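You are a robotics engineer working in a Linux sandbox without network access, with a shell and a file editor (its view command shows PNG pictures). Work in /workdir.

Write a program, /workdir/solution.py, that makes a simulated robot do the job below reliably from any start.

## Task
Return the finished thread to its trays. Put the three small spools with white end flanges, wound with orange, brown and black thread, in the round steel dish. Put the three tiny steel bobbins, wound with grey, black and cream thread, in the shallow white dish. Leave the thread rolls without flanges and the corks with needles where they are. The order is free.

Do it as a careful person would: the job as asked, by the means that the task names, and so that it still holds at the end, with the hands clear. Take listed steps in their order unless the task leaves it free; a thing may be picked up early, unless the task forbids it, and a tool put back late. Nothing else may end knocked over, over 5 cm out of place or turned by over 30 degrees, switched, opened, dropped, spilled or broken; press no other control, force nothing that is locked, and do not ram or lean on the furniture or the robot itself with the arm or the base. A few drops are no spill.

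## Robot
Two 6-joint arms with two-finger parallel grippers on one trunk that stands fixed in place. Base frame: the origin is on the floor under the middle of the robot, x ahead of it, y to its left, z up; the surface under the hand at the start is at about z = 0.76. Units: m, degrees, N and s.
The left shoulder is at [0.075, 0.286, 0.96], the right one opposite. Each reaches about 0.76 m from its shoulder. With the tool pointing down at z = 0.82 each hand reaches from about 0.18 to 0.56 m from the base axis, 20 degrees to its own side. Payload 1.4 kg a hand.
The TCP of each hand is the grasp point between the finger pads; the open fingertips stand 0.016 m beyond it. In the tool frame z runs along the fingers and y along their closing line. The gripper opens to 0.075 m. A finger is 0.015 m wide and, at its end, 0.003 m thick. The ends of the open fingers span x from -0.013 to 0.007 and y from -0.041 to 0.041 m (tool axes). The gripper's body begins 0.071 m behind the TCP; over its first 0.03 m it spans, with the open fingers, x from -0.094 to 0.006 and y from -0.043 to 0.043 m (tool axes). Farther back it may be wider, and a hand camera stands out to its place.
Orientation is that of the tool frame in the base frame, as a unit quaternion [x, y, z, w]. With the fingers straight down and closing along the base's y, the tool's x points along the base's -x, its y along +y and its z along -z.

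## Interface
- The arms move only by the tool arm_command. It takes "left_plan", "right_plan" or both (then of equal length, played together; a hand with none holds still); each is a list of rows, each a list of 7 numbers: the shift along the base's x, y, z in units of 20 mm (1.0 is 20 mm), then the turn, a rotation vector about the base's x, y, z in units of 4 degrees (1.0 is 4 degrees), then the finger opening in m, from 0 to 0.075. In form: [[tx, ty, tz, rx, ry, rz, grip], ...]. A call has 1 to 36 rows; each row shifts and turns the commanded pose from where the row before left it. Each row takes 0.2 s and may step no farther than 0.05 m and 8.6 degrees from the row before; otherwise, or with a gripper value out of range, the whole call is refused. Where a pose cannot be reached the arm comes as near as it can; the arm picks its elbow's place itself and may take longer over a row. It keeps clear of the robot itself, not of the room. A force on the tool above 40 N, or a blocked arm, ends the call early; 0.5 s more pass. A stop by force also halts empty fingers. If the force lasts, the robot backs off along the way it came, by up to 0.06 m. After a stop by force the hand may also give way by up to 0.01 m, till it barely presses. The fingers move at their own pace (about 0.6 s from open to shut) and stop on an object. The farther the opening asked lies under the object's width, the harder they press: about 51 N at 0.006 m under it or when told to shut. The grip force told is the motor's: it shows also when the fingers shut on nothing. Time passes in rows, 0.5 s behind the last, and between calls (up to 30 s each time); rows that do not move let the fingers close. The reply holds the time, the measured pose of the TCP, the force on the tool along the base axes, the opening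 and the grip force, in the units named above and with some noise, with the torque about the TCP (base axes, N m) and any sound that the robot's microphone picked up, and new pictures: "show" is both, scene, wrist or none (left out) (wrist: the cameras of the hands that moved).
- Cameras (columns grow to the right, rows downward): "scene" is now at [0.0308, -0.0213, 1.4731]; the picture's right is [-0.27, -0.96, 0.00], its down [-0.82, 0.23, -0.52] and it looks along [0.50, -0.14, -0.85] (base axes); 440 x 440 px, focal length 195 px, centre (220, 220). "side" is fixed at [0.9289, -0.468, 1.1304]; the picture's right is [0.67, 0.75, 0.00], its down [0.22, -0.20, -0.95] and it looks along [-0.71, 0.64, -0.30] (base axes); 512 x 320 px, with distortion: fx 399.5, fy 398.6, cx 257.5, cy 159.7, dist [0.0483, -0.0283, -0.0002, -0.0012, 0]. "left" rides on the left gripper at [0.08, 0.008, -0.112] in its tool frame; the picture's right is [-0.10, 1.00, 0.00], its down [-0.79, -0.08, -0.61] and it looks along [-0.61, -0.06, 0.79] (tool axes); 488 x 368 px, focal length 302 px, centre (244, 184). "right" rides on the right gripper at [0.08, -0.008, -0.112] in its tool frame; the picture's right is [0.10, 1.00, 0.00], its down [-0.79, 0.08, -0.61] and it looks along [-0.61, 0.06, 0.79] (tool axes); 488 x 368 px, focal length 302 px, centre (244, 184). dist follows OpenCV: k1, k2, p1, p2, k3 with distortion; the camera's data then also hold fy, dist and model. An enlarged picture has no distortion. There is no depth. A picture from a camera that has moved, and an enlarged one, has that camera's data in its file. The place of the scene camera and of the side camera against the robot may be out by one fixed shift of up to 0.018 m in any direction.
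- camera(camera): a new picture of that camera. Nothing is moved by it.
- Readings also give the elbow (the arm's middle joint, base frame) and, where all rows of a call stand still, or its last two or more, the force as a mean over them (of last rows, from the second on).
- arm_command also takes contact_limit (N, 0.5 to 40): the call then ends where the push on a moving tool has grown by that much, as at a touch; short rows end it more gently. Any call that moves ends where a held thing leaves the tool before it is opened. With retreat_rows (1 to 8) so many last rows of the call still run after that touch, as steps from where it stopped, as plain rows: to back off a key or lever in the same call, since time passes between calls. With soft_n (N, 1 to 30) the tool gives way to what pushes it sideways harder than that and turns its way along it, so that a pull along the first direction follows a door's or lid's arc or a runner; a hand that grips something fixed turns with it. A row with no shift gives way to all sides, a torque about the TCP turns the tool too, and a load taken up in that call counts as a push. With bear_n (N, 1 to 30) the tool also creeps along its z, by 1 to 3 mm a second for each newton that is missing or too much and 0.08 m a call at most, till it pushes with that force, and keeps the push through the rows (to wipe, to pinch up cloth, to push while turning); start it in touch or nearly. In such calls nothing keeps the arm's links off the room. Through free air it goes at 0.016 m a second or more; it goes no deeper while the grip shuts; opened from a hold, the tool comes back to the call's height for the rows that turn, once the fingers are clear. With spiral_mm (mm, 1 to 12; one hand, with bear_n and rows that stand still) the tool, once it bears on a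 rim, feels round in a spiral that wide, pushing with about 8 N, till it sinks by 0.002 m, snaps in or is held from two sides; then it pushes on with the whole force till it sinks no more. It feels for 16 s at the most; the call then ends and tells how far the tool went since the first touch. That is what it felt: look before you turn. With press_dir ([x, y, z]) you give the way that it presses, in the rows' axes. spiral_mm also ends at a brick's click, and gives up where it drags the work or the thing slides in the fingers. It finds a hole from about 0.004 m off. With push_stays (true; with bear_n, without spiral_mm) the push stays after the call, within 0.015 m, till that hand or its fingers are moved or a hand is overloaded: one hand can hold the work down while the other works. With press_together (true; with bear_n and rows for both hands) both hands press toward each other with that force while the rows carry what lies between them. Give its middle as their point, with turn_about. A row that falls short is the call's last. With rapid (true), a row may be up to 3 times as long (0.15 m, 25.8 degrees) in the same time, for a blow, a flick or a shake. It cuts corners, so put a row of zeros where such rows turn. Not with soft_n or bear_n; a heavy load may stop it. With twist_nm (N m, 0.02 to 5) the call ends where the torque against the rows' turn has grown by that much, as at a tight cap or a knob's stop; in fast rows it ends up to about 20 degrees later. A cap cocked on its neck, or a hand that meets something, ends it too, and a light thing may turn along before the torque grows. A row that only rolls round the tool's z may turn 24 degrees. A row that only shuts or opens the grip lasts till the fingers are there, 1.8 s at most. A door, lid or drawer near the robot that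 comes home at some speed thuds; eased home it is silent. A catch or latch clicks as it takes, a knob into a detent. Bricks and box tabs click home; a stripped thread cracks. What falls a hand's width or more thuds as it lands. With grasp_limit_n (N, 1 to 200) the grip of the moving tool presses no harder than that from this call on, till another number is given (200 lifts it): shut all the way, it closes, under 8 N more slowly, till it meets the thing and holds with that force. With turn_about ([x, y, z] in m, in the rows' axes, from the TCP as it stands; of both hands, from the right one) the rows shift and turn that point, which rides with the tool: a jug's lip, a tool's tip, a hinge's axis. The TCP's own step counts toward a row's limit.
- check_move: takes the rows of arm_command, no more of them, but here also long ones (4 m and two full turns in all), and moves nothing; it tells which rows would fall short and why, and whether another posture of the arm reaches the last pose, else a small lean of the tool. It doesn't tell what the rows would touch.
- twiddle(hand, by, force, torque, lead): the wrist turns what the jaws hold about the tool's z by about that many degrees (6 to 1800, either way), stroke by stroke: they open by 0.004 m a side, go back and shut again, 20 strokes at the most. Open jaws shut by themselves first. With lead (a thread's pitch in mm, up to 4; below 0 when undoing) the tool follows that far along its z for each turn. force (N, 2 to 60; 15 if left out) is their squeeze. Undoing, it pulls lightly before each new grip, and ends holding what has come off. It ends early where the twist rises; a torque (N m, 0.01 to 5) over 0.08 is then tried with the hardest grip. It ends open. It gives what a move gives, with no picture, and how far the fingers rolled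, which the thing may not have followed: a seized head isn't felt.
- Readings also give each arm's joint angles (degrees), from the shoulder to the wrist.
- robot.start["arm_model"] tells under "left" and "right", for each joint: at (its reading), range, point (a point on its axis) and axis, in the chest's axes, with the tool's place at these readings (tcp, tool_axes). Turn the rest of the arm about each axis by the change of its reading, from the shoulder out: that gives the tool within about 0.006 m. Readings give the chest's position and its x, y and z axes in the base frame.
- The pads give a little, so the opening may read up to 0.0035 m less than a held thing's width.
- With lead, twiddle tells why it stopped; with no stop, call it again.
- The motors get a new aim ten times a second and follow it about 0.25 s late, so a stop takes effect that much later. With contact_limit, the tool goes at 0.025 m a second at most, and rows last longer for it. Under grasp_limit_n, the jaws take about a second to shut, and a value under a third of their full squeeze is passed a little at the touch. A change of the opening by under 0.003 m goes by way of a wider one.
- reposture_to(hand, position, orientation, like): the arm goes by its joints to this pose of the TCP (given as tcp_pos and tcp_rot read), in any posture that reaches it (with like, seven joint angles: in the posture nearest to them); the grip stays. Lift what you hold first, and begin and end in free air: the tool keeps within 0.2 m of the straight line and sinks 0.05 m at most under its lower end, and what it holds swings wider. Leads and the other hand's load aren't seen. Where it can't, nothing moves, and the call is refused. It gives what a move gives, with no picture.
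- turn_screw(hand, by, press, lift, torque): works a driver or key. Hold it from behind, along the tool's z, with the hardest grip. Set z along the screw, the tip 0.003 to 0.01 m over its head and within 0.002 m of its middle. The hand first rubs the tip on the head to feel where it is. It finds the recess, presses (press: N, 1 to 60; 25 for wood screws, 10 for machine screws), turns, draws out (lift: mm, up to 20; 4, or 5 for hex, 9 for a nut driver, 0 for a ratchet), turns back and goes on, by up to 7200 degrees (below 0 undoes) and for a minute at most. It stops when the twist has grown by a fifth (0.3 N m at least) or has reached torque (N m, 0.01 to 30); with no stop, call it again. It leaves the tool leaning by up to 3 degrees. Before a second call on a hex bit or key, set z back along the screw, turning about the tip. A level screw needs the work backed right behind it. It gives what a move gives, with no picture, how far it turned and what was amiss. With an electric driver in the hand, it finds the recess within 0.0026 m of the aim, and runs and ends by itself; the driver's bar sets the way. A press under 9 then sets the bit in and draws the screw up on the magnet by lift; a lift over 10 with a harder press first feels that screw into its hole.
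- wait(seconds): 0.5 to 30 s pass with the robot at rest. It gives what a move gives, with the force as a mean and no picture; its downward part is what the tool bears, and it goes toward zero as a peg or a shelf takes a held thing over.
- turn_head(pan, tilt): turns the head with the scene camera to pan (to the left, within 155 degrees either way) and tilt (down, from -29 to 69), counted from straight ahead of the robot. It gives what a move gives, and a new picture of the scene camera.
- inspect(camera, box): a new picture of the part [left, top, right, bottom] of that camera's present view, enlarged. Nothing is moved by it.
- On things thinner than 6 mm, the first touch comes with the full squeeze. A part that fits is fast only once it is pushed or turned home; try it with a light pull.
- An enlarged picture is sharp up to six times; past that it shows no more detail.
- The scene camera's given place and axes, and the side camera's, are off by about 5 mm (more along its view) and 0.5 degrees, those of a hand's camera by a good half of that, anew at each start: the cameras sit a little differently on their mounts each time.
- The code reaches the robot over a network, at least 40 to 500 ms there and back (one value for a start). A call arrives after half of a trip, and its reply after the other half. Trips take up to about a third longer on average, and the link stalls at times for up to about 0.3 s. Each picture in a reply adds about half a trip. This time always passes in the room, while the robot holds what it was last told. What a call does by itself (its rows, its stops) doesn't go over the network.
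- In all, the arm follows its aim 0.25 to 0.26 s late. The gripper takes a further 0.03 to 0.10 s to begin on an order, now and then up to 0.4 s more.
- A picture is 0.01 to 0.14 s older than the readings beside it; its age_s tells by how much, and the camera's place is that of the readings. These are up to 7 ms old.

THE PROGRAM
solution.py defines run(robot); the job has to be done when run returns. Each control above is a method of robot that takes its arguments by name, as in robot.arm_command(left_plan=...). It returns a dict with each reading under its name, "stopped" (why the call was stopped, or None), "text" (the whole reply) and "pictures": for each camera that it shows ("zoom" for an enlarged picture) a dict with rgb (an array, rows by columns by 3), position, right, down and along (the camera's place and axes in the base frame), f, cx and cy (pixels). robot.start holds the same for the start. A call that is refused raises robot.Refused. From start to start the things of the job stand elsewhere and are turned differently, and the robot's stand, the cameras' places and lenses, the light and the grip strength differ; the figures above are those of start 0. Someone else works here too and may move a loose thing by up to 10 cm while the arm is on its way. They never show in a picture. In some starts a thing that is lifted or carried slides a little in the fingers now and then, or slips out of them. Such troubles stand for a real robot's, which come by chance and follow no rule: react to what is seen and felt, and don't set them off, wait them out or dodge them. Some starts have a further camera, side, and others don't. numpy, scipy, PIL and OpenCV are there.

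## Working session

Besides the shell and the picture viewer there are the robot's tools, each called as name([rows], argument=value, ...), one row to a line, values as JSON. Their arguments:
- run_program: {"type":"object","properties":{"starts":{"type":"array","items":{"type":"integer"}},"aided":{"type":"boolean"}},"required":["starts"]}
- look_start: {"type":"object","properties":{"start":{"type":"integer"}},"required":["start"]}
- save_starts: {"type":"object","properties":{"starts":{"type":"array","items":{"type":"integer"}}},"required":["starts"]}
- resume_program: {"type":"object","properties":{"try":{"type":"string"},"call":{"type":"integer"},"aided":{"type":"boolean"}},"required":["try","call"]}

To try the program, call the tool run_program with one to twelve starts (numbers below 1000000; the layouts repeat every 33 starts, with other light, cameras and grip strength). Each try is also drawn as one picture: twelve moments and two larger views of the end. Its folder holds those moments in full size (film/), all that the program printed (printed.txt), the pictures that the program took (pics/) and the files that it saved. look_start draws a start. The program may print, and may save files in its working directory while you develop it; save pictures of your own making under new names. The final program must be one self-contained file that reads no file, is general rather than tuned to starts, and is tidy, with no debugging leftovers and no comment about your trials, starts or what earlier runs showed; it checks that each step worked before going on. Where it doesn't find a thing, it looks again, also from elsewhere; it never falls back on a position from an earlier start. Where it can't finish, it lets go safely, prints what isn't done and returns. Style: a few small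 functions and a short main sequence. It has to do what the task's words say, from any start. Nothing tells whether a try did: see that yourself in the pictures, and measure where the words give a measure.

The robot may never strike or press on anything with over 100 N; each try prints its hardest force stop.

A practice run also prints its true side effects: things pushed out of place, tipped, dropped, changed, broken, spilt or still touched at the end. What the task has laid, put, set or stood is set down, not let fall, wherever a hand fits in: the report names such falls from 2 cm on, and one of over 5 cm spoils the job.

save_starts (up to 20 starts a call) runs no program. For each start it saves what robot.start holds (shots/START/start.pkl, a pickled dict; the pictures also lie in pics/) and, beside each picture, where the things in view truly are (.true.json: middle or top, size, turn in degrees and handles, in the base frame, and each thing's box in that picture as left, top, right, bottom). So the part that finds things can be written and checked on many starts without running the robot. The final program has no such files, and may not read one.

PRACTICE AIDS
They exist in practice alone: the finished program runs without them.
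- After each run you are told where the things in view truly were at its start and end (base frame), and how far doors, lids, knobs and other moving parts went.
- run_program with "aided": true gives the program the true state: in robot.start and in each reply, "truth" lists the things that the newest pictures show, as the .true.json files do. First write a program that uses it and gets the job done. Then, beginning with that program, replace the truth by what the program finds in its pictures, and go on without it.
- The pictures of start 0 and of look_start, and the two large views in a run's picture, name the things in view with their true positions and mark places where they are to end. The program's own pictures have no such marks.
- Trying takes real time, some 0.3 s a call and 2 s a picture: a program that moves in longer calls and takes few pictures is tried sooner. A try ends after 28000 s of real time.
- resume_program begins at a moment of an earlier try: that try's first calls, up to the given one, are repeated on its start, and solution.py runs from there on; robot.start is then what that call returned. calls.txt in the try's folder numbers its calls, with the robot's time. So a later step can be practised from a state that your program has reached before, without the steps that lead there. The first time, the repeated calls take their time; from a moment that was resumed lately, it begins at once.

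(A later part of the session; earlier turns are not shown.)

```bash
cd /workdir && sed -n 760,1076p core.py
```

```text
    """The hand and grasp that make taking the reel and putting it down the easiest; a new grasp before a tried one."""
    options = []
    heading = np.arctan2(reel.axis[1], reel.axis[0] + 1e-9) % (np.pi / 2)
    for hand in hands:
        for yaw in heading + np.arange(-2, 2) * np.pi / 2:
            grasp = plan_grasp(hand, room, reel, yaw)
            grasp.cost += 3 * sum(norm((old.pose - grasp.pose)[:4] * [1, 1, 1, 0.03]) < 0.015 for old in history)
            options.append((hand, grasp))
    options = sorted(options, key=lambda option: option[1].cost)[:5]
    costs = [grasp.cost + choose_release(hand, scene, room, in_hand(reel, grasp.pose), reel.centre).cost
             for hand, grasp in options]
    return options[np.argmin(costs)]


def choose_reel(scene, history):
    """The next reel to fetch, if any: the least tried one, spools first and from near to far.
    A match needs the more proof, the fuller its set is by the deliveries and by what is seen in the dish."""
    def tries(reel):
        return sum(reel.covers(plan.thing.centre, 0) for plan in history)

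    def proof(reel):
        return reel.score - 0.5 * tries(reel)

    reels = []
    for kind in HOME:
        for rank, reel in enumerate(sorted(scene.strays(kind), key=proof, reverse=True)):
            doubts = sum(rank + count >= COUNT for count in (scene.delivered[kind], scene.count(kind)))
            if proof(reel) > (0, LIKELY, CERTAIN)[doubts] and tries(reel) < (TRIES if reel.score > LIKELY else 1):
                reels.append(reel)
    reels.sort(key=lambda reel: (reel.score < LIKELY, tries(reel), reel.kind != SPOOL, reel.centre[0]))
    return reels[0] if reels else None


# ---------------------------------------------------------------- moving

class Hand:
    """An arm and its gripper. Poses are true ones: the readings, corrected by what the hand's camera saw."""

    def __init__(self, robot, side):
        self.robot, self.side, self.reading = robot, side, robot.start
        self.shoulder = np.r_[robot.start["arm_model"][side]["point"][0][:2], 0] + robot.start["chest position"]
        self.offset, self.skew = self.usual = np.zeros(3), Rotation.identity()
        self.opening, self.load, self.sticky, self.anchored = self.width, None, False, False
        self.mount = self.find_mount(View.of(robot.start["pictures"][side]))

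    @property
    def width(self):
        return min(self.reading[f"{self.side}_gripper_width"], 0.075)

    @property
    def tool(self):
        rotation = self.skew * Rotation.from_quat(self.reading[f"{self.side}_tcp_rot"])
        return frame(rotation.as_matrix(), self.offset + self.reading[f"{self.side}_tcp_pos"])

    @property
    def pose(self):
        return np.r_[self.tool[:3, 3], Rotation.from_matrix(self.tool[:3, :3] @ DOWN).as_euler("ZXY")]

    def find_mount(self, view):
        """Where the camera sits on the tool, from where it sees the fingers."""
        view = view.moved(np.linalg.inv(self.tool))
        edge = segments(subdivided(FINGER_EDGE + [0, self.width / 2, 0], 0.002))
        edges = np.r_[edge, edge * [1, -1, 1]]
        shift, _ = best_of(lambda x: view.agreement(edges + x[:, None]), [0.003] * 3, 1500)
        return frame(position=-shift) @ view.pose

    def stretch(self, pose):
        """How much farther elbow and wrist let the arm stretch at a pose, the wrist's roll and the arm's direction."""
        tool = self.skew.inv().as_matrix() @ attitude(pose)
        wrist = pose[..., :3] - self.offset + tool @ WRIST - self.shoulder
        outward = unit(wrist * [1, 1, 0])
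        aside = np.cross(UP, outward)
        hinge = unit(np.cross(aside, tool[..., 2]))
        link = np.cross(hinge, aside)
        arm = wrist - 0.074 * link - 0.02 * outward
        bend = np.arcsin(unit(arm)[..., 2]) - np.arcsin(dot(link, outward))
        slack = 0.516 * np.cos(np.maximum(bend - 0.14, 0.2)) - norm(arm)
        return slack, np.arccos(dot(hinge, tool[..., 0]).clip(-1, 1)), outward

    def strain(self, pose):
        """The cost of a pose that takes the arm to its limits or its camera too low."""
        slack, roll, _ = self.stretch(pose)
        camera_height = attitude(pose)[..., 2, :] @ self.mount[:3, 3]
        return (beyond(0.035, slack, 0.025) + beyond(0.01, slack, 0.003) + beyond(roll, 1.83, 0.05)
                + beyond(np.abs(pose[..., 3]), 2.6, 0.05) + beyond(0.062, camera_height, 0.014))

    def reachable(self, path):
        """The path, drawn in where it would overstretch the arm; further in the midst of a turn."""
        slack, _, outward = self.stretch(path)
        turning = np.abs(path[:, 3] - path[[0, -1], 3:4]).min(axis=0).clip(0, 1)
        return path + np.minimum(slack - 0.025 * turning, 0)[:, None] * outward @ np.eye(3, 6)

    def command(self, rows, **options):
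        plan = {f"{self.side}_plan": [[*map(float, row), float(self.opening)] for row in rows]}
        self.reading = self.robot.arm_command(**plan, grasp_limit_n=8, **options)
        if self.load and self.width < 0.003:
            self.load, self.sticky = None, False
            raise Trouble("the fingers are empty")
        if self.reading["stopped"]:
            raise Trouble(f"the {self.side} arm was stopped: {self.reading['stopped']}")

    def grip(self, opening):
        self.opening = opening
        self.command(np.zeros((3, 6)))

    def let_go(self):
        """Open, draw back and feel that the fingers are empty. A load that clung before is wiped off on the table."""
        load, self.load = self.load, None
        self.grip(min(self.width + 0.009, 0.075))
        if self.sticky:
            self.wipe()
        self.move(raised(self.pose, 0.005), raised(backed(self.pose, 0.045), 0.016), step=0.008)
        self.grip(0)
        self.sticky = self.width > 0.005
        if self.sticky:
            self.load = load
            raise Trouble(f"the {load.kind.name} clings to a finger")

    def wipe(self):
        pressed, stroke = raised(self.pose, -0.012), 0.024 * unit(self.tool[:2, 1]) @ np.eye(2, 6)
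        self.opening = min(self.width + 0.025, 0.075)
        self.move(pressed, pressed + stroke, pressed - stroke, raised(pressed, 0.012), step=0.008)

    def move(self, *goals, step=0.03):
        """Go through the goals, and end with a fading wiggle that frees the joints from their friction."""
        scale = np.repeat([1, 0.3], 3)
        path = subdivided(np.array([self.pose, *goals]) * scale, step) / scale
        path[1:] = self.reachable(path)[1:]
        tools = self.skew.inv() * Rotation.from_matrix(attitude(path))
        steps = np.c_[np.diff(path[:, :3], axis=0), (tools[1:] * tools[:-1].inv()).as_rotvec(degrees=True)]
        outward = self.stretch(path[-1])[2]
        wiggle = np.outer(np.diff(SWINGS), WIGGLE @ [outward, np.cross(UP, outward), UP])
        rows = np.r_[steps, wiggle] / np.repeat([0.02, 4], 3)
        for first in range(0, len(rows), 36):
            self.command(rows[first:first + 36])

    def shift(self, goal, tolerance=0.002, tries=2):
        """Go slowly to the goal without turning; tells what is still missing."""
        for _ in range(tries):
            if norm((goal - self.pose)[:3]) > tolerance:
                self.move(np.r_[goal[:3], self.pose[3:]], step=0.008)
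        return (goal - self.pose)[:3]

    def lower(self, goal):
        """Go down to the goal in short steps; back up at once if something holds the hand."""
        start = self.pose
        for point in (*subdivided(np.array([start, np.r_[goal[:3], start[3:]]]), 0.019)[1:], goal):
            missing = self.shift(point, tries=1)
            if norm(missing) > 0.008:
                self.shift(start - np.pad(missing, (0, 3)), tries=1)
                raise Trouble("something is in the fingers' way")

    def travel(self, room, goal):
        """Rise as far as needed to clear what is on the way, then go over the goal."""
        body = np.concatenate([gripper(max(self.width, self.opening)), *self.held()])
        path = np.linspace(self.pose, goal, 25)
        path[:, 2] = max(goal[2], self.pose[2])
        while room.clearance(carried(self.reachable(path), body)).min() < 0.025 and path[0, 2] < TABLE + 0.14:
            path = raised(path, 0.005)
        self.shift(path[0], 0.008)
        self.move(path[-1])
        if norm((self.pose - path[-1])[:3]) > 0.04:
            raise Trouble(f"the {self.side} arm does not get there")

    def held(self):
        return [self.load.surface(0.005)] if self.load else []

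    def park(self):
        """Go up and aside, out of the head's view, and keep only the correction that the map gave."""
        (self.offset, self.skew), self.anchored = self.usual, False
        rest = np.array([0.33, np.copysign(0.37, self.shoulder[1]), TABLE + 0.13, 0, 0, 0])
        if self.pose[2] < TABLE + 0.075:
            self.shift(backed(self.pose, 0.03), tries=1)
        if norm((self.pose - rest)[:3]) > 0.04:
            self.move(np.r_[self.pose[:2], max(self.pose[2], rest[2]), self.pose[3:]], rest)
        if norm((self.pose - rest)[:3]) > 0.04:
            position = raised(rest, 0.02)[:3].tolist()
            self.reading = self.robot.reposture_to(hand=self.side, position=position, orientation=[0, 1, 0, 0])

    def correct(self, tool):
        """Take this for the tool's true frame, unless the readings cannot be that far out."""
        offset = self.offset + (tool - self.tool)[:3, 3]
        skew = Rotation.from_matrix(tool[:3, :3] @ self.tool[:3, :3].T) * self.skew
        if norm(offset) > 0.036 or skew.magnitude() > np.radians(12):
            raise Trouble("the hand's camera does not know this place")
        self.offset, self.skew = offset, skew

    def look(self):
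        """A new picture, with the camera's place in tool axes."""
        self.command(np.zeros((1, 6)), show="wrist")
        view = replace(View.of(self.reading["pictures"][self.side]), pose=self.mount)
        return replace(view, clear=view.uncovered([*gripper_parts(self.width)[:3], *self.held()], 7))

    def locate(self, scene, view):
        """Correct the hand's pose by where a view lies in the map, if it is clearly found there."""
        located = scene.located(view.moved(self.tool))
        if scene.likeness(located) > FAMILIAR:
            with suppress(Trouble):
                self.correct(located.pose @ np.linalg.inv(self.mount))
                self.anchored, self.usual = True, (self.offset, self.skew)

    def align(self, thing, view):
        """Make sure that the thing is where the head saw it, and correct the hand's pose by its outline."""
        freedom, least = (0.007, 0.006, 0.05), thing.kind.likeness
        if thing.kind in HOME:
            freedom = (0.003, 0.0005, 0) if self.anchored else (0.006, 0.003, 0)
            least += 0.2 * (thing.score < LIKELY)
        views = [view.shrunk(scale).moved(self.tool) for scale in thing.kind.scales]
        seen = fitted(thing, views, *freedom, 1600, carried(self.pose, WRIST)[0])
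        if seen.score < least:
            raise Trouble(f"the {thing.kind.name} is not where it was")
        change = twist([*np.cross(seen.axis, thing.axis), *thing.centre]) @ frame(position=-seen.centre)
        self.correct(change @ self.tool)

    def aim_at(self, scene, thing):
        view = self.look()
        if thing.kind not in HOME.values():
            self.locate(scene, view)
        if thing.kind != BARE_TABLE:
            self.align(thing, view)


# ---------------------------------------------------------------- the job

def pick_up(hand, scene, room, grasp):
    reel, near = grasp.thing, backed(grasp.pose, 0.03)
    hand.opening = grasp.opening
    hand.travel(room, raised(near, 0.04))
    for height in (0.04, 0.01):
        hand.move(raised(near, height))
        hand.aim_at(scene, reel)
    hand.shift(backed(grasp.pose, 2 * reel.extent(UP) + 0.002), 0.0015)
    hand.aim_at(scene, reel)
    hand.shift(backed(grasp.pose, 2 * reel.extent(UP) + 0.001), 0.002)
    hand.lower(grasp.pose)
    hand.load = in_hand(reel, hand.pose)
    hand.grip(0)
    sizes = np.array([2 * reel.kind.radius, reel.kind.length, 2 * hand.load.extent(CLOSING)])
    if np.abs(sizes - hand.width).min() > 0.005:
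        hand.let_go()
        raise Trouble(f"the fingers did not close on the {reel.kind.name}")


def put_down(hand, scene, room, release):
    hand.travel(room, raised(release.pose, 0.045))
    for height in (0.045, 0.03):
        hand.move(raised(release.pose, height), step=0.015)
        hand.aim_at(scene, release.thing)
    for height in (0.025, 0):
        hand.shift(raised(release.pose, height), tries=1)
    hand.shift(np.r_[hand.pose[:2], release.pose[2:]], 0.008, tries=1)
    if norm((hand.pose - release.pose)[:3]) > 0.016:
        raise Trouble(f"the {hand.load.kind.name} does not get down")
    hand.let_go()


def look_around(head, hands, history):
    """Survey the table; from further outlooks while a reel is missing and none is clearly seen to fetch."""
    def promise(scene):
        reel = choose_reel(scene, history)
        return reel.score if reel else not scene.shortfall()

    for hand in hands:
        hand.park()
    delivered = {kind: sum(plan.thing.kind == dish for plan in history) for kind, dish in HOME.items()}
    scenes, all_delivered = [], min(delivered.values()) >= COUNT
    for outlook in OUTLOOKS:
        with suppress(Trouble):
            scenes.append(scene := head.survey(*outlook, delivered))
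            if any(hand.load for hand in hands) or promise(scene) > LIKELY or all_delivered and not scene.shortfall():
                return scene
    if not scenes:
        raise Trouble("the dishes are not in sight")
    return max(scenes, key=promise)


def carry_one(hands, scene, history):
    """Put down the reel that a hand still holds, or else fetch the next one. Tells whether there was one."""
    hand, origin = max(hands, key=lambda hand: bool(hand.load)), None
    reel = None if hand.load else choose_reel(scene, history)
    room = scene.room(reel)
    if reel:
        (hand, grasp), origin = choose_grasp(hands, scene, room, reel, history), reel.centre
        history.append(grasp)
        pick_up(hand, scene, room, grasp)
    if not hand.load:
        return False
    release = choose_release(hand, scene, room, hand.load, origin)
    put_down(hand, scene, room, release)
    history.append(release)
    return True


def stand_clear(hand, scene):
    """Leave what the hand still holds on the bare table, and take the hand away."""
    with suppress(Trouble, hand.robot.Refused):
        if hand.load:
            room = scene.room()
            put_down(hand, scene, room, plan_release(hand, scene, room, hand.load, room.bare_spot()))
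    with suppress(Trouble, hand.robot.Refused):
        hand.park()


def run(robot):
    head, hands = Head(robot), [Hand(robot, side) for side in ("left", "right")]
    scene, history = None, []
    for _ in range(ROUNDS):
        try:
            scene = look_around(head, hands, history)
            if not carry_one(hands, scene, history):
                break
        except (Trouble, robot.Refused) as trouble:
            print(f"Looking again: {trouble}")
    for hand in hands:
        stand_clear(hand, scene)
    shortfall = scene.shortfall() if scene else "the dishes were not found"
    print(f"Not seen to be done: {shortfall}" if shortfall else "Done: all spools and bobbins are in their dishes")
```

```bash
cd /workdir && cat tr.sh; tail -40 runs/034_start780197/dev.txt | cut -c1-220; cat t49.py; python3 t49.py 034_start780197 276 310 | cut -c1-240; cat t33.py; ls runs/034_start780197
```

```text
for r in "$@"; do echo == $r; grep -v "shift z13[0-9] \[0. 0. 0" runs/$r/dev.txt | grep -v SCENE | grep -B${B:-3} TROUBLE | cut -c1-${W:-200}; done
[227 563s]   shift z139 [0. 0. 0.] F [1.3, -0.6, 1.1]
[230 595s]   look 0.65 off [ 5.3 -7.3 -2.4] skew [0.6 3.2 0.4] at [ 530.5 -106.3   93.3  -86.3   -0.    10.2]
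[230 595s]   fit bobbin [ 1.   0.6 -0.1] 0.57 0.45
[232 601s]   look 0.63 off [ 4.6 -7.2 -1.1] skew [1.1 3.3 0.4] at [ 533.1 -108.    66.7  -86.2    0.2   10.9]
[232 601s]   fit bobbin [-0.3  0.3  0.2] 0.69 0.53
[234 609s]   shift z48 [-2.  -0.2 -3.3] F [-5.5, -2.0, 0.3]
[235 610s]   look 0.66 off [ 5.  -7.9 -1.9] skew [0.9 3.1 0.4] at [ 529.1 -108.5   44.4  -86.2    0.2   10.8]
[235 610s]   fit bobbin [ 0.8  0.3 -0. ] 0.65 0.45
[237 617s]   shift z47 [-1.8 -0.9 -5.7] F [4.8, 1.4, 0.0]
[238 620s]   shift z25 [ 0.4 -0.1  4.4] F [-2.8, -0.8, 0.9]
[239 623s]   shift z25 [-0.2 -0.9 -5.9] F [-2.3, -0.3, -0.4]
[240 625s]   grip 0.0 -> 11.3 [ 529.5 -108.9   18.2  -86.1   -0.2   10.7]
[240 625s] RELEASE white dish [603.2  93.   33.8 -39.   40.2 -17.7] cost 4.5
[241 630s]   shift z89 [2.  0.8 2.1] F [5.0, 2.2, -0.7]
[244 639s]   fit white dish [-2.2  5.9 13.4] 0.73 0.73
[246 644s]   fit white dish [ 1.8 -0.4  0.7] 0.69 0.71
[247 648s]   shift z59 [1.8 1.5 8.4] F [0.8, 0.2, 0.1]
[248 651s]   shift z34 [-1.4  0.1  1.6] F [-5.4, -3.2, 0.9]
[248 651s]   shift z34 [0.  0.  1.6] F [-5.4, -3.2, 0.9]
[249 652s]   grip 20.3 -> 19.8 [603.1  94.2  38.  -37.8  39.2 -19.4]
[251 659s]   grip 0.0 -> 0.2 [583.9  69.3  76.9 -37.9  38.2 -19.2]
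[270 673s] SCENE (40, 58) st[458.3 129.2  21. ]U 0.67 | wh[594.6 108.8  12. ]U 0.72 | sp[458.5 161.9  31. ]133/0 23.93 | sp[475.5 101.7  31. ]146/0 23.39 | sp[422.4 107.3  31. ]114/0 11.80 | bo[645.6 258.9   5.5]U 21.92 
[270 673s] GRASP left [ 641.3  254.1   25.7 -117.2    8.5   37.2] open 37 cost 87.7
[270 673s]   shift z130 [0. 0. 0.] F [-0.7, -0.7, -1.0]
[273 708s]   look 0.28 off [-3.7 -4.   4.5] skew [ 0.5 -2.6  0.1] at [ 633.7  257.9   95.7 -117.7    7.2   38.6]
[273 708s]   fit bobbin [-0.7 -0.6 -0.3] 0.94 0.79
[275 714s]   look 0.29 off [-3.  -3.4  4.8] skew [ 0.5 -2.6  0.1] at [ 635.5  257.1   59.7 -117.2    7.9   37.3]
[275 714s]   fit bobbin [-0.1  0.3 -0.1] 0.94 0.82
[277 721s]   shift z39 [-0.5 -1.7 -0.9] F [10.4, -2.6, -1.2]
[278 722s]   look 0.22 off [-3.  -3.7  4.8] skew [ 0.5 -2.6  0.1] at [ 638.6  253.9   36.9 -117.2    8.4   37.2]
[278 722s]   fit bobbin [-0.1 -1.8 -0.1] 0.99 0.91
[278 722s]   shift z38 [-0.9  0.8 -0.5] F [2.5, -1.7, 0.3]
[279 726s]   shift z26 [3.  1.8 5.6] F [-7.0, 2.2, 2.5]
[280 729s]   shift z26 [-0.5  2.3  1.6] F [-2.8, 1.1, 1.8]
[281 732s] TROUBLE the fingers are empty
[282 736s]   shift z59 [ -0.5  -1.5 -10.4] F [-2.7, 0.5, -1.0]
[301 750s] SCENE (40, 58) st[458.3 129.1  21. ]U 0.71 | wh[621.6 116.1  12. ]U 0.84 | sp[475.4 101.8  31. ]146/0 23.96 | sp[458.4 161.8  31. ]133/0 22.69 | sp[422.5 107.3  31. ]114/0 11.55 | bo[603.2 134.6  14. ]U 13.78 
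[319 774s] SCENE (-40, 58) st[458.  128.9  21. ]U 0.71 | wh[621.2 116.   12. ]U 0.85 | sp[475.1 101.6  31. ]146/0 24.84 | sp[458.  161.4  31. ]132/0 20.24 | sp[422.  107.3  31. ]115/0 12.50 | bo[602.6 134.5  14. ]U 13.44
[337 803s] SCENE (55, 66) st[457.7 128.8  21. ]U 0.70 | wh[621.  115.8  12. ]U 0.84 | sp[457.9 161.4  31. ]133/0 21.46 | sp[474.6 101.4  31. ]147/0 21.34 | sp[422.1 107.   31. ]114/0 11.09 | sp[438.9 125.3  31. ]138/0 6.
[355 832s] SCENE (-55, 66) st[457.8 128.7  21. ]U 0.70 | wh[621.1 115.9  12. ]U 0.84 | sp[474.7 101.2  31. ]147/0 23.47 | sp[458.  161.2  31. ]133/0 17.70 | sp[421.3 108.3  31. ]117/0 11.49 | bo[602.5 134.1  14. ]U 13.37
from kp import *
d,L=load(sys.argv[1])
for n in range(int(sys.argv[2]),int(sys.argv[3])+1):
    name,kw,r=L[n]
    if name!='arm_command': continue
    side='left' if 'left_plan' in kw else 'right';P=np.array(kw[side+'_plan'])
    print(n,side,len(P),'cmd',P[:,:3].sum(0)*20,P[:,3:6].sum(0)*4,'pos',np.array(r[side+'_tcp_pos'])*1e3,'eul',Rotation.from_matrix(Rotation.from_quat(r[side+'_tcp_rot']).as_matrix()@DOWN).as_euler('ZXY',degrees=True),'F',r[side+'_force'],'J',r[side+'_joint angles'])
    for t in r.get('truth',[]):
        if t['name'] in('bobbin','button dish') and len(sys.argv)>4: print('    ',t['name'],t['centre'],t['yaw'],t['tilt'])
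276 left 11 cmd [  4.   -1.8 -21.2] [0. 0. 0.] pos [645.  257.5 800.1] eul [-117.     6.5   35.8] F [2.8, -0.4, 0.4] J [16.8, 73.3, 0.0, 43.1, 50.0, 123.9, -102.4]
277 left 9 cmd [-2.5  1.2 -6.4] [0. 0. 0.] pos [642.  257.  792.8] eul [-117.1    6.5   35.5] F [10.4, -2.6, -1.2] J [16.9, 73.0, 0.0, 45.3, 48.3, 123.8, -102.1]
278 left 1 cmd [0. 0. 0.] [0. 0. 0.] pos [641.6 257.6 792.1] eul [-117.     6.4   35.6] F [2.5, -1.7, 0.3] J [16.9, 73.0, 0.0, 45.5, 48.2, 123.8, -102.1]
279 left 10 cmd [  2.5  -1.6 -11.4] [ 0. -0.  0.] pos [647.1 257.8 786.3] eul [-117.     6.8   36. ] F [-7.0, 2.2, 2.5] J [16.8, 75.2, 0.0, 42.6, 48.2, 124.1, -102.3]
280 left 9 cmd [-3.  -1.8 -5.6] [0. 0. 0.] pos [643.6 258.3 782.3] eul [-116.8    7.4   36.3] F [-2.8, 1.1, 1.8] J [16.9, 73.9, 0.0, 46.6, 45.1, 124.5, -102.0]
281 left 3 cmd [0. 0. 0.] [0. 0. 0.] pos [641.1 256.9 784.3] eul [-116.8    6.8   36.7] F [-0.8, -1.1, 1.9] J [17.2, 73.7, 0.0, 46.5, 46.2, 124.9, -101.7]
282 left 12 cmd [-4.1  2.1 29.6] [0. 0. 0.] pos [636.5 257.5 803.5] eul [-117.2    6.2   36. ] F [-2.7, 0.5, -1.0] J [17.1, 70.2, 0.0, 48.6, 48.0, 124.2, -102.1]
283 left 36 cmd [-303.5  115.9   81.7] [-25.1  -9.4 116. ] pos [332.9 372.7 886.7] eul [ 0.1 -0.2  2.4] F [1.2, 0.6, 1.1] J [-12.8, 17.3, 0.0, 106.7, 58.4, 90.3, -12.6]
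from kp import *
ims=[]
for a in sys.argv[1:]:
    run,ns=a.split(':');d,L=load(run)
    for n in map(int,ns.split(',')):
        while not [k for k in L[n][2]['pictures'] if k in('left','right')]:n+=1
        im=list(pic(L,n)['pictures'].values())[0]['rgb'][...,::-1].copy();im=np.uint8(255*(im/255)**.7);cv2.putText(im,f'{run} {n}',(4,360),0,.55,(0,255,255),1);ims.append(im)
mont(ims,'v/a.png',3,1.2)
calls.txt
dev.txt
film
film.png
keep.pkl
log.pkl
pics
printed.txt
solution.py
```

```bash
cd /workdir && python3 t33.py 034_start780197:273,275,278 && ls runs/034_start780197/film; grep -n SCENE runs/034_start780197/dev.txt | cut -c1-600
```

```text
00_0s.png
01_68s.png
02_112s.png
03_187s.png
04_270s.png
05_346s.png
06_446s.png
07_558s.png
08_673s.png
09_769s.png
10_803s.png
11_834s.png
1:[20 16s] SCENE (40, 58) st[458.3 129.2  21. ]U 0.69 | wh[594.7 108.8  12. ]U 0.77 | sp[464.7  -4.6  17. ]174/0 18.47 | sp[385.8  -5.6  17. ]174/0 14.97 | sp[530.1   0.7  17. ]175/0 12.87 | bo[ 531.1 -108.2   10.4]3/0 13.87 | bo[ 495.2 -106.    10.4]15/0 13.42 | bo[455.  -66.2   5.5]U 13.10
25:[62 134s] SCENE (40, 58) st[458.1 129.2  21. ]U 0.67 | wh[594.7 108.8  12. ]U 0.77 | sp[464.6  -4.6  17. ]174/0 18.36 | sp[530.2   0.9  17. ]176/0 13.30 | sp[422.5 107.3  31. ]115/0 11.98 | bo[ 531.  -108.2   10.4]3/0 15.65 | bo[ 495.2 -106.    10.4]15/0 14.87 | bo[455.  -66.2   5.5]U 12.51
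49:[103 240s] SCENE (40, 58) st[458.  129.1  21.1]U 0.67 | wh[594.7 108.8  12. ]U 0.76 | sp[475.5 101.7  31. ]146/0 21.53 | sp[530.3   0.7  17. ]175/0 15.49 | sp[422.5 107.2  31. ]114/0 11.96 | sp[486.9   3.1  17. ]176/0 6.77 | bo[ 531.  -108.1   10.4]3/0 14.81 | bo[ 495.2 -106.    10.4]15/0 14.61 | bo[454.9 -66.2   5.5]U 13.59
73:[143 346s] SCENE (40, 58) st[458.2 129.   21. ]U 0.66 | wh[594.7 108.8  12. ]U 0.74 | sp[458.4 161.7  31. ]133/0 22.09 | sp[475.5 101.7  31. ]146/0 21.91 | sp[422.5 107.3  31. ]114/0 11.39 | bo[ 531.1 -108.2   10.4]2/0 14.65 | bo[ 495.2 -106.    10.4]16/0 14.57 | bo[455.1 -66.3   5.5]U 12.82
96:[185 453s] SCENE (40, 58) st[458.2 129.   21.1]U 0.66 | wh[594.7 108.7  12.1]U 0.76 | sp[475.5 101.7  31. ]146/0 23.17 | sp[458.4 161.7  31. ]133/0 22.54 | sp[422.5 107.3  31. ]114/0 11.82 | bo[586.3 105.7  14. ]U 15.74 | bo[ 531.  -108.2   10.4]3/0 14.09 | bo[ 495.3 -106.1   10.4]16/0 13.39
119:[227 563s] SCENE (40, 58) st[458.3 129.1  21. ]U 0.69 | wh[594.8 108.8  12. ]U 0.73 | sp[475.5 101.7  31. ]146/0 22.79 | sp[458.5 161.8  31. ]133/0 22.54 | sp[422.2 107.2  31. ]114/0 11.19 | sp[439.8 125.9  31. ]137/0 6.81 | bo[645.5 259.2   5.5]U 22.52 | bo[586.4 105.7  14. ]U 18.43 | bo[ 531.1 -108.2   10.4]4/0 13.19 | bo[578.5 122.4  18.9]14/0 6.24
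142:[270 673s] SCENE (40, 58) st[458.3 129.2  21. ]U 0.67 | wh[594.6 108.8  12. ]U 0.72 | sp[458.5 161.9  31. ]133/0 23.93 | sp[475.5 101.7  31. ]146/0 23.39 | sp[422.4 107.3  31. ]114/0 11.80 | bo[645.6 258.9   5.5]U 21.92 | bo[586.4 105.6  14. ]U 15.15 | bo[625.3 110.7  18.9]164/0 8.90
157:[301 750s] SCENE (40, 58) st[458.3 129.1  21. ]U 0.71 | wh[621.6 116.1  12. ]U 0.84 | sp[475.4 101.8  31. ]146/0 23.96 | sp[458.4 161.8  31. ]133/0 22.69 | sp[422.5 107.3  31. ]114/0 11.55 | bo[603.2 134.6  14. ]U 13.78 | bo[624.8 146.7  18.9]87/0 10.14
158:[319 774s] SCENE (-40, 58) st[458.  128.9  21. ]U 0.71 | wh[621.2 116.   12. ]U 0.85 | sp[475.1 101.6  31. ]146/0 24.84 | sp[458.  161.4  31. ]132/0 20.24 | sp[422.  107.3  31. ]115/0 12.50 | bo[602.6 134.5  14. ]U 13.44 | bo[624.2 146.7  18.9]88/0 10.85
159:[337 803s] SCENE (55, 66) st[457.7 128.8  21. ]U 0.70 | wh[621.  115.8  12. ]U 0.84 | sp[457.9 161.4  31. ]133/0 21.46 | sp[474.6 101.4  31. ]147/0 21.34 | sp[422.1 107.   31. ]114/0 11.09 | sp[438.9 125.3  31. ]138/0 6.87 | bo[602.4 134.5  14. ]U 11.76 | bo[624.1 146.5  18.9]87/0 8.46
160:[355 832s] SCENE (-55, 66) st[457.8 128.7  21. ]U 0.70 | wh[621.1 115.9  12. ]U 0.84 | sp[474.7 101.2  31. ]147/0 23.47 | sp[458.  161.2  31. ]133/0 17.70 | sp[421.3 108.3  31. ]117/0 11.49 | bo[602.5 134.1  14. ]U 13.37 | bo[624.4 146.6  18.9]87/0 10.15
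```

View /workdir/v/a.png

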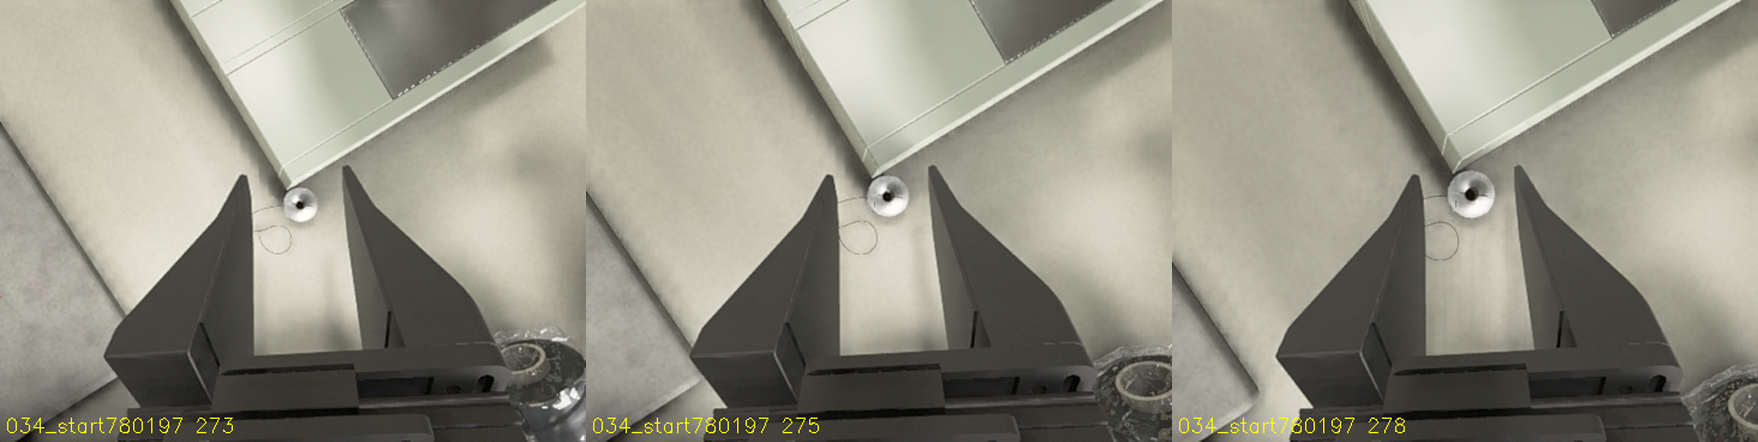

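View /workdir/runs/034_start780197/film.png

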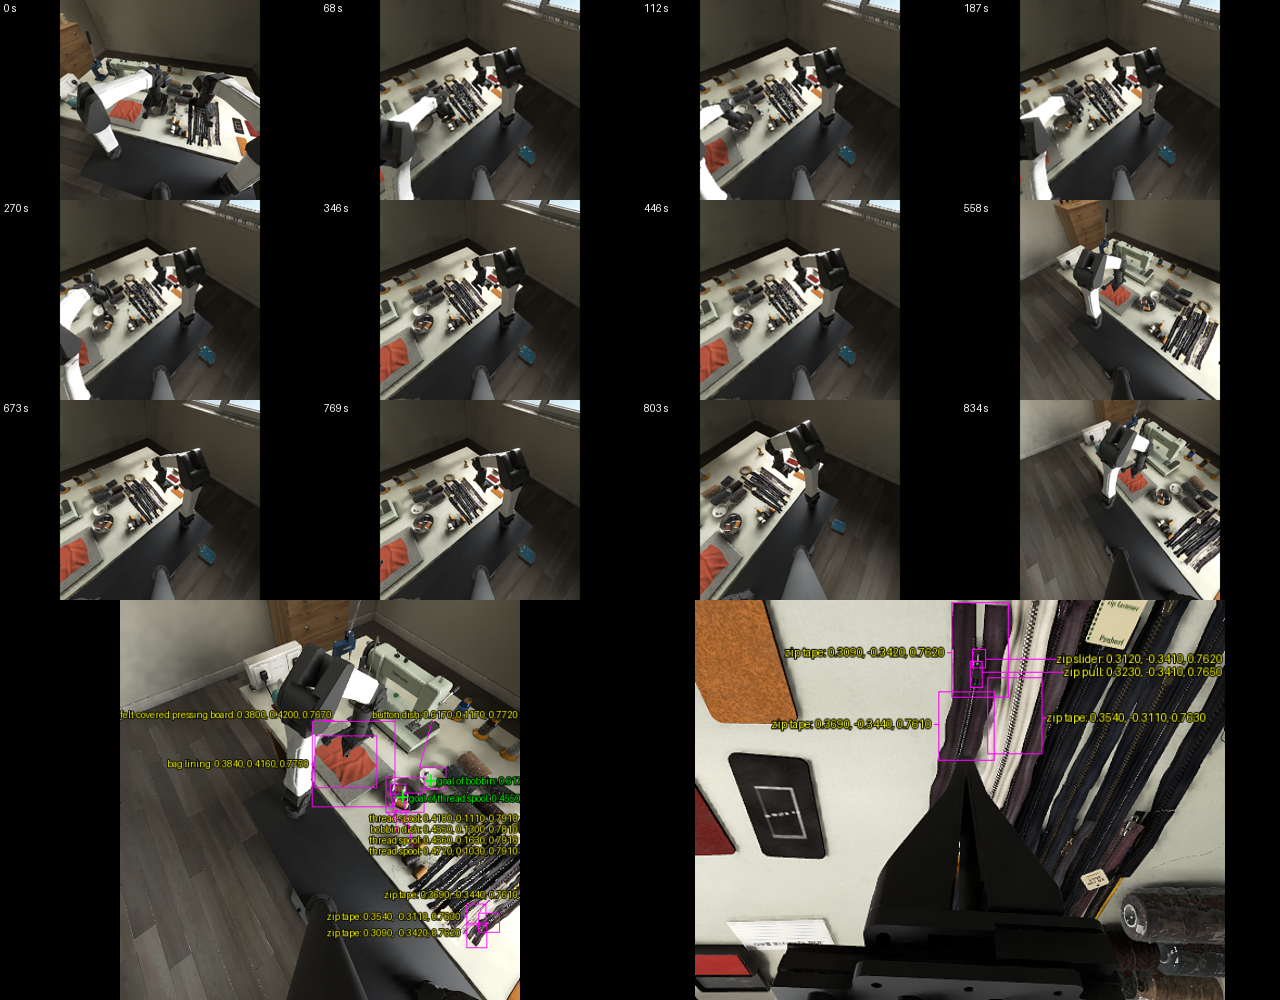

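```bash
cd /workdir && sed -n 73,120p runs/034_start780197/dev.txt | grep -v SCENE | cut -c1-200; python3 t49.py 034_start780197 186 212 | cut -c1-240; python3 t33.py 034_start780197:188,190,193,199,201,203
```

```text
[143 346s] GRASP right [453.9 -64.8  18.5 -50.6  -0.1   0.5] open 39 cost 5.1
[143 346s]   shift z129 [0. 0. 0.] F [-3.4, -0.1, -0.3]
[146 379s]   look 0.73 off [ 5.2 -8.9  0.1] skew [0.4 3.6 0.2] at [455.9 -74.9  83.8 -50.2  -3.8   3.4]
[146 379s]   fit bobbin [-0.8 -0.  -0. ] 0.44 0.35
[148 385s]   look 0.65 off [ 4.4 -9.1 -1.5] skew [0.1 3.6 0.3] at [453.6 -66.6  55.4 -50.7  -0.1   0.2]
[148 385s]   fit bobbin [ 0.3  0.1 -0. ] 0.57 0.55
[150 392s]   shift z32 [-2.2 -1.3 -4.1] F [-2.3, -1.4, 0.3]
[151 393s]   look 0.57 off [ 3.8 -9.8 -1. ] skew [0.2 3.4 0.9] at [451.5 -66.6  28.  -50.3   0.4   0.1]
[151 393s]   fit bobbin [-0.3 -0.1  0.1] 0.67 0.63
[152 398s]   shift z31 [-0.1  0.8  0.3] F [2.9, 1.6, 0.6]
[153 401s]   shift z19 [-1.7  0.8  2.2] F [-6.6, -3.3, 0.5]
[154 404s]   shift z19 [ 1.  -0.6 -1.4] F [-6.9, -3.9, 0.9]
[155 406s]   grip 0.0 -> 20.0 [455.6 -64.9  18.2 -50.2   0.4   0.2]
[155 406s] RELEASE white dish [571.4 100.1  36.1 -67.4  36.9   1.7] cost 3.2
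[156 411s]   shift z81 [-1.4 -1.5 -2.5] F [0.0, 0.7, -0.4]
[159 419s]   fit white dish [-1.8  4.5 12. ] 0.78 0.73
[161 424s]   fit white dish [0.5 0.2 0. ] 0.75 0.68
[162 428s]   shift z61 [0.6 0.3 4. ] F [-3.7, -3.9, -0.5]
[163 431s]   shift z36 [1.1 0.1 3.6] F [-4.9, -3.7, -0.1]
[163 431s]   shift z36 [0.  0.  3.6] F [-4.9, -3.7, -0.1]
[164 432s]   grip 29.0 -> 29.3 [572.7 100.   39.8 -67.2  36.9   1.2]
[166 439s]   grip 0.0 -> 0.0 [545.6  90.   83.9 -66.9  36.3   0.9]
[185 453s] GRASP right [ 494.4 -103.2   24.8  -74.1    0.3   -4.9] open 26 cost 3.9
[185 453s]   shift z137 [0. 0. 0.] F [-0.4, -0.9, -1.1]
[188 488s]   look 0.72 off [ 4.2 -7.4 -2.1] skew [0.3 3.5 0.3] at [ 493.5 -101.9   92.   -74.7   -0.1   -5. ]
[188 488s]   fit bobbin [ 1.8 -1.7 -0.1] 0.85 0.63
[190 494s]   look 0.70 off [ 3.9 -7.4 -2.3] skew [0.4 3.5 0.4] at [ 496.4 -103.8   64.7  -74.1    0.5   -4.8]
[190 494s]   fit bobbin [ 1.7 -1.3 -0.2] 0.83 0.47
[192 502s]   shift z48 [0.7 1.1 2.5] F [-0.3, -0.7, 0.4]
[193 503s]   look 0.66 off [ 4.2 -9.1 -2.3] skew [0.5 3.4 0.4] at [ 497.1 -105.2   49.9  -73.9    0.6   -4.6]
[193 503s]   fit bobbin [ 1.5 -1.6 -0.3] 0.85 0.58
[195 511s]   shift z47 [-1.8 -0.9 -4.7] F [-2.0, -0.5, -1.5]
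[196 514s]   shift z25 [1.2 0.3 5.8] F [1.1, 1.3, -0.7]
[197 516s]   shift z25 [0.6 1.1 1.1] F [-1.3, 0.5, -0.1]
[198 519s]   grip 0.0 -> 11.0 [ 495.2 -102.2   25.8  -74.1    0.8   -4.5]
[198 519s] RELEASE white dish [593.2  86.8  35.2 -29.6  38.3 -18.5] cost 3.2
[199 524s]   shift z90 [-1.2 -1.4 -3.5] F [2.1, 1.0, 0.1]
[202 532s]   fit white dish [-1.9  6.8 11.6] 0.74 0.59
[204 537s]   fit white dish [-0.  -0.   0.8] 0.73 0.61
[204 537s]   shift z60 [-1.4  0.5  1. ] F [0.1, 0.5, 0.7]
[205 541s]   shift z35 [0.9 1.4 5.4] F [-3.4, -2.2, 0.5]
[205 541s]   shift z35 [0.  0.  5.4] F [-3.4, -2.2, 0.5]
[206 543s]   grip 20.0 -> 20.1 [593.9  88.4  40.6 -29.   38.5 -19.3]
[208 549s]   grip 0.0 -> 0.2 [578.5  62.9  80.1 -29.5  37.8 -18.6]
[227 563s] GRASP right [ 531.1 -108.3   25.2  -86.2    0.1   10.3] open 27 cost 3.1
186 right 25 cmd [164.  265.9  -0. ] [  0.9  -4.1 -74.3] pos [490.6 -94.9 901.3] eul [-75.    3.6  -6.2] F [3.3, 1.0, 1.0] J [22.6, 45.1, 0.0, 59.0, 73.2, 96.7, 97.7]
187 right 10 cmd [ -0.1   1.4 -45.6] [0.2 0.1 0.1] pos [489.2 -94.4 853.9] eul [-75.    3.   -6.2] F [-7.1, -2.8, -1.5] J [22.7, 46.5, 0.0, 67.3, 63.9, 96.6, 97.7]
188 right 1 cmd [0. 0. 0.] [0. 0. 0.] pos [489.3 -94.5 854.1] eul [-74.9   3.2  -6.2] F [-2.9, -1.6, -1.0] J [22.7, 46.5, 0.0, 67.3, 63.9, 96.6, 97.7]
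189 right 9 cmd [  2.6  -3.  -27.3] [ 0.2 -0.4  0.6] pos [492.7 -96.7 826.9] eul [-74.5   3.8  -6.1] F [-1.8, 0.1, 1.4] J [22.2, 47.9, 0.0, 71.2, 57.8, 96.5, 96.7]
190 right 1 cmd [0. 0. 0.] [0. 0. 0.] pos [492.5 -96.4 827. ] eul [-74.5   3.8  -6.1] F [1.2, 0.7, 0.6] J [22.3, 47.9, 0.0, 71.2, 57.9, 96.5, 96.8]
191 right 11 cmd [ -0.3  -0.8 -17.3] [-0.  0.  0.] pos [491.  -98.8 807.8] eul [-74.4   3.5  -6. ] F [0.1, 0.9, 0.5] J [22.0, 49.0, 0.0, 73.8, 54.4, 96.4, 96.5]
192 right 9 cmd [1.2 1.6 1.9] [-0.  0.  0.] pos [492.9 -96.1 812.2] eul [-74.3   3.7  -6. ] F [-0.3, -0.7, 0.4] J [22.2, 49.3, 0.0, 72.2, 55.5, 96.3, 96.4]
193 right 1 cmd [0. 0. 0.] [0. 0. 0.] pos [492.9 -96.1 812.2] eul [-74.3   3.7  -6. ] F [-1.4, -0.7, -0.8] J [22.2, 49.3, 0.0, 72.2, 55.5, 96.3, 96.4]
194 right 9 cmd [-1.3  0.4 -3.6] [-0. -0.  0.] pos [492.2 -96.1 806.5] eul [-74.4   3.6  -6.1] F [-0.5, 0.5, -0.5] J [22.3, 49.7, 0.0, 72.7, 54.8, 96.4, 96.8]
195 right 9 cmd [-0.6  0.4  2.1] [-0.  0.  0.] pos [489.8 -96.6 803.9] eul [-74.3   3.2  -6.1] F [-2.0, -0.5, -1.5] J [22.3, 49.7, 0.0, 73.4, 54.6, 96.4, 96.6]
196 right 11 cmd [  1.9   0.9 -17.1] [-0. -0.  0.] pos [492.9 -95.4 792.6] eul [-74.3   3.6  -6.1] F [1.1, 1.3, -0.7] J [22.3, 51.0, 0.0, 73.5, 52.6, 96.4, 96.6]
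197 right 9 cmd [-1.2 -0.3 -5.8] [0. 0. 0.] pos [492.3 -94.6 787.9] eul [-74.4   3.9  -5.9] F [-1.3, 0.5, -0.1] J [22.4, 51.1, 0.0, 74.7, 51.1, 96.4, 96.8]
198 right 3 cmd [0. 0. 0.] [0. 0. 0.] pos [492.5 -94.7 787.8] eul [-74.4   3.9  -5.9] F [0.0, 0.6, 1.8] J [22.4, 51.1, 0.0, 74.7, 51.1, 96.4, 96.9]
199 right 17 cmd [-0.   0.  64.5] [0. 0. 0.] pos [491.3 -96.1 848.8] eul [-74.3   3.3  -6.1] F [2.1, 1.0, 0.1] J [22.3, 46.8, 0.0, 68.0, 62.6, 96.4, 96.6]
200 right 21 cmd [ 99.2 190.4   3.5] [ 10.4 -36.5  40.9] pos [592.   94.4 854.5] eul [-27.5  39.8 -22.5] F [-0.1, -0.6, 0.7] J [33.8, 62.5, 0.0, 51.3, 21.5, 93.0, 68.4]
201 right 9 cmd [ -1.5  -0.1 -12.2] [-0.3  0.1  0.1] pos [590.2  93.7 843. ] eul [-27.2  39.4 -22.5] F [0.9, -1.3, -0.6] J [33.8, 63.1, 0.0, 52.5, 20.1, 92.9, 67.9]
202 right 1 cmd [0. 0. 0.] [0. 0. 0.] pos [590.2  93.8 843.1] eul [-27.2  39.4 -22.5] F [1.2, 1.0, -0.6] J [33.8, 63.1, 0.0, 52.5, 20.1, 92.9, 67.9]
203 right 10 cmd [-2.9  3.5 -6.1] [ 3.8 -1.4 -0.1] pos [586.5  96.9 833.8] eul [-27.8  43.2 -21.7] F [3.1, 2.0, -0.4] J [33.7, 61.2, 0.0, 60.6, 10.8, 91.3, 69.7]
204 right 1 cmd [0. 0. 0.] [0. 0. 0.] pos [586.1  97.5 833.8] eul [-27.7  43.2 -21.8] F [0.1, 0.5, 0.7] J [33.8, 61.3, 0.0, 60.6, 10.8, 91.3, 69.7]
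205 right 12 cmd [  1.4  -0.5 -26. ] [-0.  0.  0.] pos [588.4  98.4 813.2] eul [-27.4  43.6 -22.2] F [-3.4, -2.2, 0.5] J [33.8, 63.7, 0.0, 61.2, 7.1, 91.3, 69.5]
206 right 3 cmd [0. 0. 0.] [0. 0. 0.] pos [588.2  98.7 813.2] eul [-27.4  43.6 -22.2] F [-3.7, -2.9, 0.7] J [33.8, 63.7, 0.0, 61.2, 7.1, 91.3, 69.6]
207 right 16 cmd [-13.6 -24.5  51.2] [-0.  0.  0.] pos [574.1  73.2 853.8] eul [-27.8  43.  -21.5] F [7.3, 4.5, -0.8] J [32.3, 53.5, 0.0, 70.6, 8.7, 90.1, 68.7]
208 right 3 cmd [0. 0. 0.] [0. 0. 0.] pos [572.8  73.2 852.7] eul [-28.   42.9 -21.5] F [4.0, 1.8, -0.7] J [32.4, 53.4, 0.0, 71.1, 8.4, 90.2, 68.7]
209 right 30 cmd [-247.  -434.1   39.6] [-37.8  26.4  34. ] pos [ 329.2 -361.2  901.1] eul [-0.4  0.4 -3.4] F [1.3, -0.6, 1.1] J [-11.6, 9.8, 0.0, 111.6, 55.4, 89.0, -11.2]
```

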